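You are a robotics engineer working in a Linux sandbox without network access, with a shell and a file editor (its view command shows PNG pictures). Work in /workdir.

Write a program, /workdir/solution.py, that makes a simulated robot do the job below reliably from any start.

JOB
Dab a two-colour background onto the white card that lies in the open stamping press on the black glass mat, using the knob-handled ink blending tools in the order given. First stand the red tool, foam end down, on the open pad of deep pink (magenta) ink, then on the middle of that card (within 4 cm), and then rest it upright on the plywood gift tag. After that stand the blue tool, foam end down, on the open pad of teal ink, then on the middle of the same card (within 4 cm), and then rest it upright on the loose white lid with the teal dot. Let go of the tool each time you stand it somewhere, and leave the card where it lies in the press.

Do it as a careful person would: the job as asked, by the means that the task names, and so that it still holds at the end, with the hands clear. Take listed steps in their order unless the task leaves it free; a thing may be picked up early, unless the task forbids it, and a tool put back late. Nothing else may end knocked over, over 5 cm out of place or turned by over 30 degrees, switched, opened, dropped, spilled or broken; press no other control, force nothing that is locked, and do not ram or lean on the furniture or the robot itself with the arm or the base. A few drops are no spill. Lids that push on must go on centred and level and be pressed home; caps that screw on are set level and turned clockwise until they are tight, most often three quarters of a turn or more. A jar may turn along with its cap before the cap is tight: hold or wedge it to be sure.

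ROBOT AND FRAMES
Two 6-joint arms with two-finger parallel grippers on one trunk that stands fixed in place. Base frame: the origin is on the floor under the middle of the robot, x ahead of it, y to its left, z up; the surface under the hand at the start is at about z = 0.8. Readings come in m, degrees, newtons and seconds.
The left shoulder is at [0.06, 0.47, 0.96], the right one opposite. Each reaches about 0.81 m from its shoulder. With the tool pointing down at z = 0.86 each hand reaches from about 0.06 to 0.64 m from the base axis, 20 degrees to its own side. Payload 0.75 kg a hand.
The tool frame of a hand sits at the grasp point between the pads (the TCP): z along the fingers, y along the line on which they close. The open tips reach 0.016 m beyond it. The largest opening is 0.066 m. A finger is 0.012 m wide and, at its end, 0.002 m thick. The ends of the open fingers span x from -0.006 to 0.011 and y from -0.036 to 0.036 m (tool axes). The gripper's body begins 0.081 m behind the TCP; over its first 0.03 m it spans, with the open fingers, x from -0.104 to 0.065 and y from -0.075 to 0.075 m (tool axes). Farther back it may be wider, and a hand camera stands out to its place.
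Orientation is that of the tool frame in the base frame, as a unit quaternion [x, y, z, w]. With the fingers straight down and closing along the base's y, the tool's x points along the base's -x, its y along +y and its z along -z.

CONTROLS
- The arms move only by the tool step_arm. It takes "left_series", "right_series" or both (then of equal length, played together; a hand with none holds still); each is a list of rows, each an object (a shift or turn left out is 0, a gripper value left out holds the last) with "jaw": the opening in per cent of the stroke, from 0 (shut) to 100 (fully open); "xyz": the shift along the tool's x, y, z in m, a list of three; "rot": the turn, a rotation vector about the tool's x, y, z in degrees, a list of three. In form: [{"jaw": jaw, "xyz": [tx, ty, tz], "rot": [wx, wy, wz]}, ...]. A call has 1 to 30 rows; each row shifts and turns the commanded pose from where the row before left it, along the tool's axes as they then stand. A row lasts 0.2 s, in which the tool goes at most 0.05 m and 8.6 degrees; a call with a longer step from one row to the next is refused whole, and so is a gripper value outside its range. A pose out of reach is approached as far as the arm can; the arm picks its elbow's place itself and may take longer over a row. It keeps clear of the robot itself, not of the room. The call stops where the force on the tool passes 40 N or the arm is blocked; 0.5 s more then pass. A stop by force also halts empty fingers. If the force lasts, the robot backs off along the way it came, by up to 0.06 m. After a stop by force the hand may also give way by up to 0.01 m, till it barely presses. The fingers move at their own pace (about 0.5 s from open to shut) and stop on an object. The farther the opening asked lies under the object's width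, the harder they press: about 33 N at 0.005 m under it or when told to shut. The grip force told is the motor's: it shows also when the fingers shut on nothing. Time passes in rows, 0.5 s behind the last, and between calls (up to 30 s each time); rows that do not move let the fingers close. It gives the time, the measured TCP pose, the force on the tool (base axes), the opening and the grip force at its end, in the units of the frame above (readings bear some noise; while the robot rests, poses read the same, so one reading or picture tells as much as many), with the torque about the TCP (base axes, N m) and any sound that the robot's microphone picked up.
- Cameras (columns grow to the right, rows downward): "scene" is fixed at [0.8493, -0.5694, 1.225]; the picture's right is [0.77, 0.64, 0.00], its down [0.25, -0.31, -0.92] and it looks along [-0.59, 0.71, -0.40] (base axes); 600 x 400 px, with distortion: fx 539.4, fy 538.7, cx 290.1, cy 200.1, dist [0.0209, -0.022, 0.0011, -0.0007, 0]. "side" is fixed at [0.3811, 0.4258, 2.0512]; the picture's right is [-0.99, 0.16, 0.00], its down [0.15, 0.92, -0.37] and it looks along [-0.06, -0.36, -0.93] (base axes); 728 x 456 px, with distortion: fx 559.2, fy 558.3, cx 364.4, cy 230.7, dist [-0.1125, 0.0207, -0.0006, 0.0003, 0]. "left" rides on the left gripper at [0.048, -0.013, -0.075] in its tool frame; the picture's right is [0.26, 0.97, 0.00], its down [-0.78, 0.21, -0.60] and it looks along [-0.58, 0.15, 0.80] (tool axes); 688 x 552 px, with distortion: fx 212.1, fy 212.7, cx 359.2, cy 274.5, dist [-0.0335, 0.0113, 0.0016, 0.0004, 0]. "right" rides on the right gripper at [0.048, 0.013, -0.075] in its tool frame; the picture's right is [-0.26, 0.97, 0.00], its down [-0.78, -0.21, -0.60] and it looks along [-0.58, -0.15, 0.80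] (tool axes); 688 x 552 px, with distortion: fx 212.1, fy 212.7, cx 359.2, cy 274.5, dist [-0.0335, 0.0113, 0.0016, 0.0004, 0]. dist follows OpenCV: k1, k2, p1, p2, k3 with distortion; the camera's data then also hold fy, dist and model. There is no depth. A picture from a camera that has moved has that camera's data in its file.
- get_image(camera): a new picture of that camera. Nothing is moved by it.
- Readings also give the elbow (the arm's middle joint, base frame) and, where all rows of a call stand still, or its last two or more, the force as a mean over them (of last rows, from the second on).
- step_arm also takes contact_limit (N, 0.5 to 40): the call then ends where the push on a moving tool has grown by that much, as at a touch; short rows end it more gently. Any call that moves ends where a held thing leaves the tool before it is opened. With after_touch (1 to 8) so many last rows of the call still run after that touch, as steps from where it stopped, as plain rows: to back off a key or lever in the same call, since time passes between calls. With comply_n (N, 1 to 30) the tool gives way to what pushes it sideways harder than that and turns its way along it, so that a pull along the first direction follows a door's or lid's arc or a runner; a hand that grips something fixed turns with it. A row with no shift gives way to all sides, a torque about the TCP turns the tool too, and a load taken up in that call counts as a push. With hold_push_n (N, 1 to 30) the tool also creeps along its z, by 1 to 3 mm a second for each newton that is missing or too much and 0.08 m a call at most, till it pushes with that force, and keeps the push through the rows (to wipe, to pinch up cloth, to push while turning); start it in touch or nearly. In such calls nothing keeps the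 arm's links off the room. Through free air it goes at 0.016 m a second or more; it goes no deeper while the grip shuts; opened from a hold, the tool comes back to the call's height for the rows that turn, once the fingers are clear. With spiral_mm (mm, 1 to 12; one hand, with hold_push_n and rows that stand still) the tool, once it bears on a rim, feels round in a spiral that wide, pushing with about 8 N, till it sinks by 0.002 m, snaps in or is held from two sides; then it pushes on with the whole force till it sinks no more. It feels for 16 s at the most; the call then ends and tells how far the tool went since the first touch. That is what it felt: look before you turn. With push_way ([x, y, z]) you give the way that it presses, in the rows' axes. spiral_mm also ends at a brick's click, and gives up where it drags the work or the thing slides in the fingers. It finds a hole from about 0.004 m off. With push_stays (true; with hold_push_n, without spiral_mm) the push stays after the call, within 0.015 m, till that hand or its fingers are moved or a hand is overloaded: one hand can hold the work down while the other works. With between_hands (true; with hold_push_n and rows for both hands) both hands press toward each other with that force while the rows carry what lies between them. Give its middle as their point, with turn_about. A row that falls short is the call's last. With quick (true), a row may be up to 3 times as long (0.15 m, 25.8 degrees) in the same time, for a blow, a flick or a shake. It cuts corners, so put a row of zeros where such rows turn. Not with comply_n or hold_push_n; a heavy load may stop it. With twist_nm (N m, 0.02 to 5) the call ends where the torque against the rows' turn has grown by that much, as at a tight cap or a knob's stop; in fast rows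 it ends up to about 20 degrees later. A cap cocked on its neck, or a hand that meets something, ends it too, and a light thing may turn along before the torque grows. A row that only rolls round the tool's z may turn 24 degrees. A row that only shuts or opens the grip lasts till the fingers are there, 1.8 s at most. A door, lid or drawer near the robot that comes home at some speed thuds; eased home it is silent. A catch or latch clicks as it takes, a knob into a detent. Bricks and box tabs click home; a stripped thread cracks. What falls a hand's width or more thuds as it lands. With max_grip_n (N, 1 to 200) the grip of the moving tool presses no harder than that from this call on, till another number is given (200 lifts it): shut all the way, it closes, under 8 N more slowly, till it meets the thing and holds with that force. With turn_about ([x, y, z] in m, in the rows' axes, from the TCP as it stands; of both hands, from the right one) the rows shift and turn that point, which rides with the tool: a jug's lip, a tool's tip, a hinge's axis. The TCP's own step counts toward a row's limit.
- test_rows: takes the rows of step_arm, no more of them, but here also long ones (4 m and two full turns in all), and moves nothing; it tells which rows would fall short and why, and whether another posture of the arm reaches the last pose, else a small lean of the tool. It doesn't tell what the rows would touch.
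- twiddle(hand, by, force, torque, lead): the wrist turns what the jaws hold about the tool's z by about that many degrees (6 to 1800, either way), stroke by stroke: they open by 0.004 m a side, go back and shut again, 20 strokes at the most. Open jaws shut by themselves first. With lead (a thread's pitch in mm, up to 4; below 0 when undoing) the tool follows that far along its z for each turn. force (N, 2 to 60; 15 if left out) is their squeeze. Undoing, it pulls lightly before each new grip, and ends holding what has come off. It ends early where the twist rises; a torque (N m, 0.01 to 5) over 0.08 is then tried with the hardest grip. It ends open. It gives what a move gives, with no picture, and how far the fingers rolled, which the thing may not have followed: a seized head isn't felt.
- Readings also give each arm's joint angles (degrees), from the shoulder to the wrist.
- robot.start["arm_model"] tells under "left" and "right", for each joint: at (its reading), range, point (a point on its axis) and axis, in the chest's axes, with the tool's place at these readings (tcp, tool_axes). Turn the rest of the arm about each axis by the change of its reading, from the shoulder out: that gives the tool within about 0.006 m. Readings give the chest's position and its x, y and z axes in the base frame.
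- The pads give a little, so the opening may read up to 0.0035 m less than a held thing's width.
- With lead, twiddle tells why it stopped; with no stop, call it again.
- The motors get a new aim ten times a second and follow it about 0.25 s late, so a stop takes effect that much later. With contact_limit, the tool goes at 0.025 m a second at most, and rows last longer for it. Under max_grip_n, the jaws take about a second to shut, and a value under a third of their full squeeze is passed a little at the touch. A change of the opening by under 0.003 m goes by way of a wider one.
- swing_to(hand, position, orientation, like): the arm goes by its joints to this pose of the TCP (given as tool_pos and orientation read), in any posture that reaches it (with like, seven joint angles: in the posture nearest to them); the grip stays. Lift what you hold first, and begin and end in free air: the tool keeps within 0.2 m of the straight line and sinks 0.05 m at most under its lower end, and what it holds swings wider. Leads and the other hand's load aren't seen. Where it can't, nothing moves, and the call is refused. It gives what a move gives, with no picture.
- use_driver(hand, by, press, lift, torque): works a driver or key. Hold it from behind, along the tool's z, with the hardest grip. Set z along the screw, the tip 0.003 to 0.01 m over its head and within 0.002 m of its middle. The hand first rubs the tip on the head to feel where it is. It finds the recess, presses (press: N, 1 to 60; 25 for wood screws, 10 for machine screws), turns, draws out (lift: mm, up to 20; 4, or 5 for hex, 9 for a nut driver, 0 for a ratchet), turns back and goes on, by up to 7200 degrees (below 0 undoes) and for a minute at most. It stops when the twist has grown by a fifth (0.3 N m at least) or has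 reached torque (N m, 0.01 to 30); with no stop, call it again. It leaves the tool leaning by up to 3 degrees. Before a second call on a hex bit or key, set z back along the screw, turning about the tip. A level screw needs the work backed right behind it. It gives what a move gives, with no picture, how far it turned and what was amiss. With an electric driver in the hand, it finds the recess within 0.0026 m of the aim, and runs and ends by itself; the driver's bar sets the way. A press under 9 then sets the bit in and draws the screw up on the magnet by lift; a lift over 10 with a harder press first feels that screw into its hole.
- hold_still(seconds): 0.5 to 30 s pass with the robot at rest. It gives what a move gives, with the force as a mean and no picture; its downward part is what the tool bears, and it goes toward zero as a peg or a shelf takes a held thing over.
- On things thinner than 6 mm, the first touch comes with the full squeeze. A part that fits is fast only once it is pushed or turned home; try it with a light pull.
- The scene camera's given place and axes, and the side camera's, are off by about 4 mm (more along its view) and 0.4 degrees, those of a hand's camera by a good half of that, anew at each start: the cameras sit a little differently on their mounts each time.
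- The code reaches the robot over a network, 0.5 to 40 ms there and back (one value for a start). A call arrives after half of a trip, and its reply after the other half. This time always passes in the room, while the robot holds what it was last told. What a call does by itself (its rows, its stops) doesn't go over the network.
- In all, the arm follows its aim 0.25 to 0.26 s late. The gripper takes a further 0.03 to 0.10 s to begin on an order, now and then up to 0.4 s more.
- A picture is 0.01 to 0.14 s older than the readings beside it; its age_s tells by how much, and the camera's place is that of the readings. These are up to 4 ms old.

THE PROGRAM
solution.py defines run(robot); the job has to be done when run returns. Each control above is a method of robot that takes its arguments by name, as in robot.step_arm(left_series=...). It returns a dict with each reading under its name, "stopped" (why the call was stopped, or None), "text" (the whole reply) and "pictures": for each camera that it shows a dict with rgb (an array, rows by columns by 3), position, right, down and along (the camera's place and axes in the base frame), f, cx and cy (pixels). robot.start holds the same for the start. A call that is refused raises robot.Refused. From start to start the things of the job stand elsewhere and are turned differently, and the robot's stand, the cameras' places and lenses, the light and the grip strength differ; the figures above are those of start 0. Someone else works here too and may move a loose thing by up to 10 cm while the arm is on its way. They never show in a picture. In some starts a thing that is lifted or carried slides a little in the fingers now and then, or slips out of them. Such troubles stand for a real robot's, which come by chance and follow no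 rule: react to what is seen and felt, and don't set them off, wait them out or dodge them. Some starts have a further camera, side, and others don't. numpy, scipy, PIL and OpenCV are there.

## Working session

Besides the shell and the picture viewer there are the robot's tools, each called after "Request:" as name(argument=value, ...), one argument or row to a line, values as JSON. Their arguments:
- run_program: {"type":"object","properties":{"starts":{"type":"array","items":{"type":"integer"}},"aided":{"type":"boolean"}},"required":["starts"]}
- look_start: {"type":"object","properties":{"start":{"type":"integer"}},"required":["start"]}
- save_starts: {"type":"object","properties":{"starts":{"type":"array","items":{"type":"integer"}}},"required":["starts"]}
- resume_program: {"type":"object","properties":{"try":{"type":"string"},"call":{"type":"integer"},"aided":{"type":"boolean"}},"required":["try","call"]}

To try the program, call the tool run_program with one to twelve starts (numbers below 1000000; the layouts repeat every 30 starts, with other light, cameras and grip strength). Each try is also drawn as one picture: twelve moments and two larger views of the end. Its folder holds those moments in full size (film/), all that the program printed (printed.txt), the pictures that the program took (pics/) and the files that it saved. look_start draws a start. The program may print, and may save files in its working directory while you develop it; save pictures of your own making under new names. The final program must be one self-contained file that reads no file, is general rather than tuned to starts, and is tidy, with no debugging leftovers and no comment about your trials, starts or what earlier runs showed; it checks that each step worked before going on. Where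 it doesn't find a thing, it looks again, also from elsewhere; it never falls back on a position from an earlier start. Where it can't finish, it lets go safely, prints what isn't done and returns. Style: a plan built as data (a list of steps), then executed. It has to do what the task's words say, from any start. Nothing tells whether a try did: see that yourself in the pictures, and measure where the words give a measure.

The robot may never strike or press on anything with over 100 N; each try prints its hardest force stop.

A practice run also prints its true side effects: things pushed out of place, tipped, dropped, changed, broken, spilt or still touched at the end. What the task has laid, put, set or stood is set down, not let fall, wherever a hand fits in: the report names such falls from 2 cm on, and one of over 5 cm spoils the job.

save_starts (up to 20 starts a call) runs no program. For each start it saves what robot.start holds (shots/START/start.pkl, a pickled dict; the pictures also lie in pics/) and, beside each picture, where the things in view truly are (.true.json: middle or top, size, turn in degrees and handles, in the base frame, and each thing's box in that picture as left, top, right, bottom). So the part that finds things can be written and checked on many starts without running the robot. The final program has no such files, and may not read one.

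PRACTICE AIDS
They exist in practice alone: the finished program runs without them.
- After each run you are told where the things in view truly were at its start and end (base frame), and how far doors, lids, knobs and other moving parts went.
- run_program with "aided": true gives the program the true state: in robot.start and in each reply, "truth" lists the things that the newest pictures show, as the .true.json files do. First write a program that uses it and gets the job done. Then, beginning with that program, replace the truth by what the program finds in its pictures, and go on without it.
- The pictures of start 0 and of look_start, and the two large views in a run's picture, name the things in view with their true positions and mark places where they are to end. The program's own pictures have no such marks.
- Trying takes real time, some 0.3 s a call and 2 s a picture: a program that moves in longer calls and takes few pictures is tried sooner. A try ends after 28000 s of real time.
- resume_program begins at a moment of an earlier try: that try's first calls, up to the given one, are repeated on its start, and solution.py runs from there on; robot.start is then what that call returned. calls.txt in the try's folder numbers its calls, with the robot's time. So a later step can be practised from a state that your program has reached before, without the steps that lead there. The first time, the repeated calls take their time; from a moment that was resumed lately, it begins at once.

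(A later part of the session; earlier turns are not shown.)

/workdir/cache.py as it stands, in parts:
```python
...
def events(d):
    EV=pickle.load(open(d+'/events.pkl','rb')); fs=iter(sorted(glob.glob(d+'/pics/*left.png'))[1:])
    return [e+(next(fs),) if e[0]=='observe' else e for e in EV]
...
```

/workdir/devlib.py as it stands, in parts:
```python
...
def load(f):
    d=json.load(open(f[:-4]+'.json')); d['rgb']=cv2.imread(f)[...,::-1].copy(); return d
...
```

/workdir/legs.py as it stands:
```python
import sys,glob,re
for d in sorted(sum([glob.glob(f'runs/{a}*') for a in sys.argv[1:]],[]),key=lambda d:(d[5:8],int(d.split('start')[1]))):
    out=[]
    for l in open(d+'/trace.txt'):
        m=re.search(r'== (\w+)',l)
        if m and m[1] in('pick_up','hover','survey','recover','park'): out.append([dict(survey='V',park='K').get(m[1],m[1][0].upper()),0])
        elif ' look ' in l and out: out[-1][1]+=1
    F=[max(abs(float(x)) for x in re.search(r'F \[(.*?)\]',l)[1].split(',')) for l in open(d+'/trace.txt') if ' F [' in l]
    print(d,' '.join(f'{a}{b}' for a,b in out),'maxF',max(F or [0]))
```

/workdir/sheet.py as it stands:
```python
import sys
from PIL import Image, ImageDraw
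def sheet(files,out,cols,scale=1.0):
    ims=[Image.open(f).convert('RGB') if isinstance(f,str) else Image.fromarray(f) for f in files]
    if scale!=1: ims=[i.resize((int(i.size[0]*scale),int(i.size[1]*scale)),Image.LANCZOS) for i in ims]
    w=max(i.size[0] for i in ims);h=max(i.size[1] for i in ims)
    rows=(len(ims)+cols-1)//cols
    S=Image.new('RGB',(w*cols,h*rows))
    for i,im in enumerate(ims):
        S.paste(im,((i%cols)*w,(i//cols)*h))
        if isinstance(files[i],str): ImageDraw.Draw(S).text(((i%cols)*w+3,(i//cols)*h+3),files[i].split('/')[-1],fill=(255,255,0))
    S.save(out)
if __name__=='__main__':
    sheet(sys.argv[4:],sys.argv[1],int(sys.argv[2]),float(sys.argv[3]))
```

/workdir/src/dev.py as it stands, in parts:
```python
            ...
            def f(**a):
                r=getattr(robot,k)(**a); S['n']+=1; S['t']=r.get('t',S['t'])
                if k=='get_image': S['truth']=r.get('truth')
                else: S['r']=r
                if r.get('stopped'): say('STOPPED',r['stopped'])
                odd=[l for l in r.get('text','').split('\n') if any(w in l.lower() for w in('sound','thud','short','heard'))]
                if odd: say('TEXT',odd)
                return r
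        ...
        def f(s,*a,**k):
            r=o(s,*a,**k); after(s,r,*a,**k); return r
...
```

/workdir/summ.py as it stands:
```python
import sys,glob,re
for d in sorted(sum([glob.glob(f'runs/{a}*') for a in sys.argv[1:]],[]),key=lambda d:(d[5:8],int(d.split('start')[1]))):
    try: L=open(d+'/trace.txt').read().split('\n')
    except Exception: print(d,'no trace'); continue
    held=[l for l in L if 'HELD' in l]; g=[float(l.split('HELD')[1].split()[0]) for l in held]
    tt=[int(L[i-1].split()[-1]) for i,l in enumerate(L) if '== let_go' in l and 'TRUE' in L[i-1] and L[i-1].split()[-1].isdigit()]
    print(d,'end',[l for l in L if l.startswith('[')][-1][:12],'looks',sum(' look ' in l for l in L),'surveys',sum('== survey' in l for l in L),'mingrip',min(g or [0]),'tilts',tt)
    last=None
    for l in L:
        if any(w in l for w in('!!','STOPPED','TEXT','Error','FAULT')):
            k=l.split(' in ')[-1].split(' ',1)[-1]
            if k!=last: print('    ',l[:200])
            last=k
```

```bash
cd /workdir && python summ.py 015; python legs.py 015
```

```text
runs/015_start16 end [ 86 105.2]  looks 34 surveys 1 mingrip 0.82 tilts [0]
     [ 17  25.2] FAULT (0, 'drop', 0.3, -60, 0)
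     [ 22  35.8] !! Setback in stand injected slip
     [ 54  64.7] STOPPED stopped in row 4 (left hand): the force on the tool passed its limit at 40 N (the readings are from after the stop); the commanded pose is now the measured one
     [ 86 105.2] FAULT (1, 'stop')
         if due('stop',lambda l:l==(tool,place)): raise SystemError('test over')
     SystemError: test over
runs/015_start17 end [ 70 106.0]  looks 23 surveys 2 mingrip 0.88 tilts [1]
     [ 15  20.8] FAULT (0, 'drop', 0.3, 35, 60)
     [ 20  30.9] !! Setback in stand injected slip
     [ 46  73.8] !! Setback in stand the red tool needs another grip for the pink pad
     [ 70 106.0] FAULT (1, 'stop')
         if due('stop',lambda l:l==(tool,place)): raise SystemError('test over')
     SystemError: test over
runs/015_start19 end [ 86 122.6]  looks 30 surveys 1 mingrip 0.89 tilts [0, 1]
     [ 37  47.9] FAULT (1, 'drop', 1, -20, 60)
     [ 42  59.0] !! Setback in stand injected slip
     [ 62  89.8] !! Setback in stand the red tool needs another grip for the card
     [ 86 122.6] FAULT (2, 'stop')
         if due('stop',lambda l:l==(tool,place)): raise SystemError('test over')
     SystemError: test over
runs/015_start20 end [594 984.1]  looks 288 surveys 85 mingrip 0.75 tilts [1]
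     [  6   9.5] FAULT (0, 'tool', 0.07, 0.06)
     [ 17  23.9] FAULT (0, 'place', -0.06, -0.07)
     [ 40  54.4] FAULT (1, 'drop', 0.5, 0, 0)
     [ 44  64.0] !! Setback in stand injected slip
     [146 248.8] !! Setback in pick_up cannot line up with the red tool
runs/015_start16 V3 P4 R1 P13 R1 P8 H4 maxF 38.1
runs/015_start17 V2 P4 R1 P0 V6 K1 R1 P4 H4 maxF 17.4
runs/015_start19 V3 P4 H4 P4 R1 P4 K1 R1 P4 H4 maxF 31.7
runs/015_start20 V2 P5 H5 P5 R1 P0 V5 V3 V3 V3 V3 V3 V3 V3 V5 V3 V5 V3 V3 V3 V1 R1 P2 V3 V3 V5 V3 V3 V3 V5 V5 V3 V3 V3 V3 V4 R1 P2 V3 V3 V3 V3 V3 V3 V3 V3 V3 V3 V3 V3 V3 V1 R1 P2 V3 V3 V3 V3 V3 V3 V3 V3 V3 V3 V3 V3 V3 V1 R1 P2 V3 V3 V3 V3 V3 V3 V3 V3 V3 V3 V3 V3 V3 V1 R1 P2 V3 V3 V3 V3 V3 V3 V3 V3 V3 V3 V3 V3 V3 V1 maxF 27.5
```

```bash
cd /workdir; sed -n '/^\[ 4[0-9]/p;/^\[ 5[4-9]/p' runs/015_start20/trace.txt | cut -c1-170; echo; sed -n '/^\[ 2[5-9]/p;/^\[ 3[0-9]/p;/^\[ 5[0-4]/p' runs/015_start16/trace.txt | cut -c1-190; python - <<'E'
import pickle,cv2,glob
from sheet import sheet
for e in pickle.load(open('runs/015_start20/events.pkl','rb')):
    if e[0]=='observe' and 38<e[1]<62: print(e[1],[(t['centre'],t.get('tilt')) for t in e[7] if 'blending' in t['name']])
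fs=['runs/015_start16/ov_%03d.jpg'%n for n in (25,27,29,31,33,35,37,39,41,43,45,47,49,51,53)]
import os
fs=sorted(glob.glob('runs/015_start16/ov_0[2-5]*.jpg')); print([f[-7:-4] for f in fs])
sheet([cv2.imread(f)[...,::-1] for f in (fs[0],fs[2],fs[4],fs[-2])],'v/a.png',2,.9)
E
```

```text
[ 40  54.4] look [-2.7 -1.9 -1.5] [-6.9 -3.4  9.1] pink*0.95/0.2 card:0.49/1.0 tag*0.99/0.7 HELD 0.75 knob [ 2.6 -0.2 -3.4] axis 70 tilt [-0.2 -0.4] footz 0.8460 TRUE z 0
[ 40  54.4] FAULT (1, 'drop', 0.5, 0, 0)
[ 41  58.9] go [0.566, -0.141, 0.905] [66.9  0.6] err [-9.8 12.6  1.6] [0.1 0.2] e 22 F [-20.9, 26.9, 2.0] w 0.0198
[ 42  61.3] jaws (70, 70, 70, 70) 0.046 0.1
[ 43  62.9] go [0.556, -0.129, 0.937] [66.9  0.6] err [-2.5  2.9 -4.3] [-0.4 -0.1] e 24 F [11.4, -12.6, -6.8] w 0.046
[ 44  64.0] jaws (0,) 0.0 25.9
[ 44  64.0] !! Setback in stand injected slip
[ 44  64.0] == recover
[ 45  65.7] jaws (100, 100) 0.066 0.0
[ 47  68.9] go [0.553, -0.126, 0.97] [66.3  0.6] err [-1.4  1.8 -2.1] [-0.4 -0.2] e 22 F [-0.3, -1.6, -9.0] w 0.066
[ 48  68.9] look [-2.7 -1.9 -1.5] [-4.2 -2.1  5.6] card:0.46/0.9 
[ 48  68.9] == stand red tool card
[ 48  68.9] == pick_up red tool card
[ 48  68.9] == survey red tool
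[ 49  73.8] go [0.357, 0.173, 1.04] [5. 0.] err [ 1.8 -3.1  3.6] [0.7 0.1] e 71 F [11.6, -12.2, 3.6] w 0.066
[ 54  79.3] look [-2.9 -2.3  1.4] [-1.1 -0.9  2.6] pink*0.83/1.0 teal*0.99/1.0 lid*1.00/1.0 card:0.40/1.0 tag*0.99/1.0 red *0.74/1.0 
[ 55  82.8] go [0.483, -0.218, 0.907] [-3.7 59.2] err [-128.3  208.2   -1. ] [-0.2 -0.1] e 22 F [-16.5, 26.7, -5.0] w 0.066
[ 56  82.8] look [-2.6 -3.4  1.5] [-0.3 -0.7 -1.2] pink*1.00/0.5 teal*1.00/0.5 lid*1.00/0.9 
[ 57  84.9] go [0.356, -0.012, 0.954] [-3.9 59. ] err [-7.4 12.9 -0.6] [0.5 0. ] e 22 F [13.4, -21.5, 0.1] w 0.066
[ 58  84.9] look [-1.9 -3.1  1.7] [ 0.1 -2.1  0.2] pink*1.00/0.7 teal*0.98/0.8 lid*1.00/1.0 tag*0.94/0.2 
[ 58  84.9] == survey red tool
[ 59  89.1] go [0.357, 0.173, 1.04] [5. 0.] err [ 0.1 -1.2 -0.1] [0.3 0.2] e 72 F [11.5, -13.1, 4.3] w 0.066

[ 25  39.9] go [0.42, 0.158, 0.97] [-30.3   0.6] err [-9.9  9.1  0.7] [0.2 0. ] e 24 F [21.9, -18.4, 2.8] w 0.0659
[ 26  39.9] look [-0.2 -1.  -0.1] [ 1.1 -2.   3.9] pink*0.98/0.5 teal*1.00/0.6 card*0.51/0.6 blue*0.96/1.0 red *0.74/1.0 
[ 26  39.9] == stand red tool pink pad
[ 26  39.9] == pick_up red tool pink pad
[ 27  43.5] go [0.461, 0.116, 0.896] [-0.9  6.7] err [-0.4  0.3 -6.2] [-0.4 -0. ] e 48 F [11.1, -10.4, 3.3] w 0.0659
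[ 28  43.5] look [-0.8  0.4 -0.2] [ 0.9 -1.7  4.6] pink*0.98/0.6 teal*0.91/0.3 lid*1.00/0.2 card*0.63/0.5 red *1.00/1.0 
[ 29  45.8] go [0.461, 0.117, 0.84] [-0.2  6.6] err [ 1.6 -0.7  6. ] [0.4 0.3] e 53 F [2.4, -1.0, 3.8] w 0.0659
[ 30  45.8] look [-0.8  0.3  0. ] [-0.1 -2.2  4.6] pink*0.98/0.5 card*0.57/0.4 red *0.96/1.0 
[ 31  46.8] jaws (65,) 0.0429 0.1
[ 32  48.6] go [0.461, 0.117, 0.816] [-0.3  6.6] err [ 2.2 -0.5  7.3] [ 1.2 -0. ] e 55 F [3.1, -2.8, 13.2] w 0.0429
[ 33  48.6] look [-1.1  0.1 -0.1] [-0.4 -2.   4.5] pink*0.94/0.4 card:0.47/0.2 red *1.00/1.0 
[ 34  50.0] go [0.461, 0.117, 0.816] [-0.6  6.3] err [ 2.4 -0.9  7.2] [ 0.5 -0. ] e 54 F [-15.5, 14.6, 5.9] w 0.0429
[ 35  50.0] look [-1.2 -0.  -0.1] [-0.7 -1.8  4.5] pink*0.94/0.4 card:0.59/0.2 red *1.00/1.0 
[ 36  51.5] go [0.462, 0.117, 0.816] [-0.8  6.3] err [ 2.5 -1.5  6.9] [0.8 0. ] e 54 F [6.0, -3.3, 17.6] w 0.0429
[ 37  51.5] look [-1.4 -0.1 -0.1] [-0.8 -1.6  4.6] pink*0.94/0.4 card:0.63/0.2 red *0.98/1.0 
[ 38  53.0] go [0.461, 0.118, 0.816] [-0.9  6.3] err [ 2.5 -1.7  6.9] [ 0.9 -0.2] e 54 F [7.6, -5.0, 19.1] w 0.0429
[ 39  53.0] look [-1.4 -0.1 -0.1] [-0.7 -1.5  4.7] pink*0.94/0.4 card:0.64/0.2 red *0.98/1.0 
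[ 50  61.9] go [0.462, 0.117, 0.816] [-1.3  6.2] err [ 1.8 -1.4  6.5] [ 0.8 -0.3] e 53 F [1.7, -0.1, 37.2] w 0.0429
[ 51  61.9] look [-1.1 -0.7  0. ] [-0.8 -1.4  5.2] pink*0.97/0.4 card:0.63/0.2 red *0.98/1.0 
[ 52  63.4] go [0.462, 0.118, 0.816] [-1.3  6.2] err [ 1.7 -1.4  6.8] [ 0.8 -0.2] e 53 F [-4.5, 4.8, 38.1] w 0.0429
[ 53  63.4] look [-1.  -0.8  0.1] [-0.6 -1.5  5.2] pink*0.97/0.4 card:0.59/0.2 red *0.98/1.0 
[ 54  64.7] STOPPED stopped in row 4 (left hand): the force on the tool passed its limit at 40 N (the readings are from after the stop); the commanded pose is now the measured one
[ 54  64.7] !! Setback in pick_up stopped in row 4 (left hand): the force on the tool passed its limit at 40 N (the readings are from after the stop); the commanded pose is now the measured 
[ 54  64.7] !! Setback in stand stopped in row 4 (left hand): the force on the tool passed its limit at 40 N (the readings are from after the stop); the commanded pose is now the measured on
[ 54  64.7] == recover
40 [([0.486, 0.058, 0.882], 1), ([0.358, 0.227, 0.835], 0)]
48 [([0.498, -0.201, 0.814], 94), ([0.358, 0.227, 0.835], 0)]
50 [([0.498, -0.201, 0.814], 94), ([0.358, 0.227, 0.835], 0)]
52 [([0.498, -0.201, 0.814], 94), ([0.358, 0.227, 0.835], 0)]
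54 [([0.498, -0.201, 0.814], 94), ([0.358, 0.227, 0.835], 0)]
56 [([0.498, -0.201, 0.814], 94), ([0.358, 0.227, 0.835], 0)]
58 [([0.498, -0.201, 0.814], 94), ([0.358, 0.227, 0.835], 0)]
60 [([0.498, -0.201, 0.814], 94), ([0.358, 0.227, 0.835], 0)]
['026', '028', '030', '033', '035', '037', '039', '041', '043', '045', '047', '049', '051', '053', '058']
```

View /workdir/v/a.png

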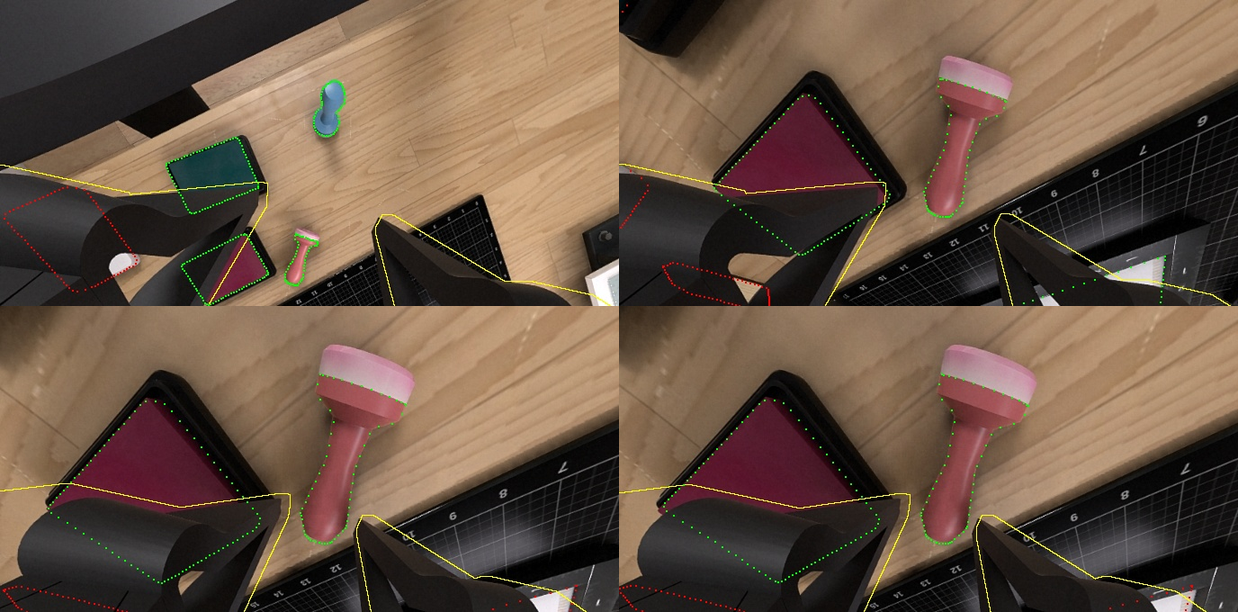

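```bash
cd /workdir; grep ' look ' runs/015_start20/trace.txt | head -3 | cut -c1-170; python - <<'E'
import cv2
from sheet import sheet
sheet([cv2.imread('runs/015_start20/ov_%03d.jpg'%n)[...,::-1] for n in (4,6)],'v/a.png',2,1)
E
```

```text
[  4   4.7] look [-1.6 -4.5 -0.5] [-1.9  0.9  1.1] pink*1.00/1.0 teal*0.99/1.0 card*0.71/0.7 red *0.90/0.9 blue*1.00/1.0 
[  6   9.5] look [-2.3 -3.1 -0.4] [-2.7 -0.8  5.7] pink*1.00/1.0 card*0.89/0.3 red *0.96/1.0 lid*1.00/0.8 tag*0.97/1.0 
[  8  13.7] look [-0.9 -3.4  0.2] [ 1.2 -0.8  5.6] pink*1.00/0.5 red *1.00/0.9 
```

View /workdir/v/a.png

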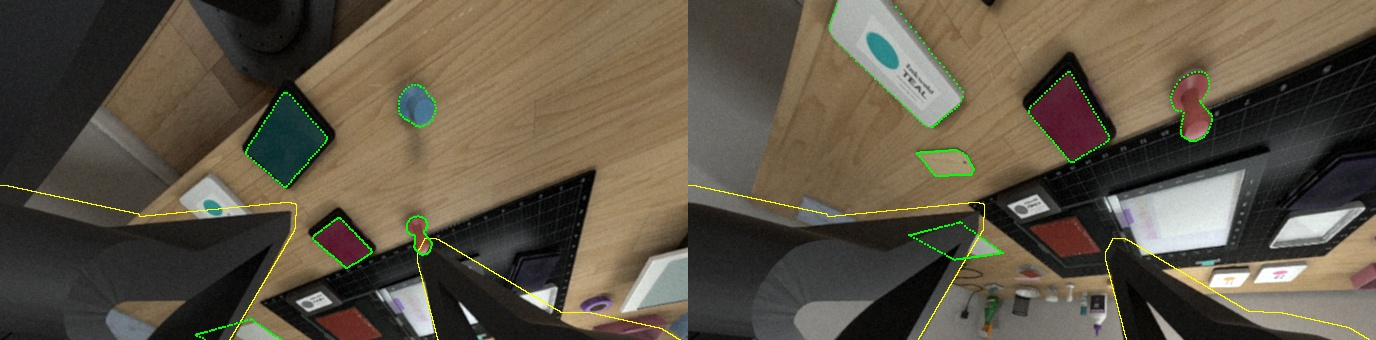

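```bash
cd /workdir; wc -l src/*.py; cat src/1_geo.py
```

```text
   91 src/1_geo.py
  375 src/2_eye.py
  118 src/3_arm.py
  317 src/4_job.py
   61 src/dev.py
   26 src/fault.py
  988 total
"""Dabs a two-colour background onto the card in the stamping press with two knob-handled blending tools.

The left arm does the work. Its hand camera finds every thing by fitting the thing's outline to the picture, and the
same fit tells how the hand truly lies, which its readings do not.
"""
from collections import namedtuple

import cv2
import numpy as np
from scipy.spatial.transform import Rotation

Step = namedtuple("Step", "action things", defaults=[()])

PLAN = [
    Step("find_things"),
    Step("stand", ("red tool", "pink pad")),
    Step("stand", ("red tool", "card")),
    Step("stand", ("red tool", "tag")),
    Step("stand", ("blue tool", "teal pad")),
    Step("stand", ("blue tool", "card")),
    Step("stand", ("blue tool", "lid")),
    Step("confirm", ("red tool", "tag")),
    Step("confirm", ("blue tool", "lid")),
    Step("leave_bench"),
]

UP = np.array([0.0, 0.0, 1.0])
DEG = np.pi / 180
TABLE = 0.8


# Geometry

def turn(vector):
    return cv2.Rodrigues(np.asarray(vector, float))[0]


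def turn_vector(matrix):
    return Rotation.from_matrix(matrix).as_rotvec()


class Pose:
    def __init__(self, R, p):
        self.R, self.p = np.array(R, float), np.array(p, float)

    def __matmul__(self, other):
        return Pose(self.R @ other.R, self.R @ other.p + self.p)

    def __call__(self, points):
        return np.asarray(points, float) @ self.R.T + self.p

    def inv(self):
        return Pose(self.R.T, -self.R.T @ self.p)

    def nudged(self, twist):
        return Pose(turn(twist[:3]) @ self.R, self.p + twist[3:])

    def twist_from(self, other):
        return np.r_[turn_vector(self.R @ other.R.T), self.p - other.p]


def level(position, yaw=0.0):
    return Pose(turn(yaw * UP), position)


def beads(corners, step=0.004):
    """Evenly spaced points along the lines through the corners."""
    corners = np.array(corners, float)
    return np.vstack([np.linspace(a, b, max(1, round(np.linalg.norm(b - a) / step)), endpoint=False)
                      for a, b in zip(corners, corners[1:])] + [corners[-1]])


def rectangle(length, width, radius):
    return [np.array([sx * (length / 2 - radius), sy * (width / 2 - radius)]) + radius * np.array([np.cos(a), np.sin(a)])
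            for k, (sx, sy) in enumerate([(1, 1), (-1, 1), (-1, -1), (1, -1)])
            for a in (k + np.linspace(0, 1, 3)) * np.pi / 2]


def slab(corners, low, high):
    """A mesh (rings by points by xyz) of an upright prism."""
    outline = beads([*corners, corners[0]], np.ptp(corners) / 24)[:-1]
    return np.array([np.c_[outline * scale, np.full(len(outline), z)]
                     for scale, z in ((0, low), (1, low), (1, high), (0, high))])


def lathe(profile):
    """A mesh of a turned part, from (radius, height) pairs."""
    angle = np.linspace(0, 2 * np.pi, 32, endpoint=False)
    return np.array([np.c_[r * np.cos(angle), r * np.sin(angle), np.full(32, z)] for r, z in beads(profile)])
```

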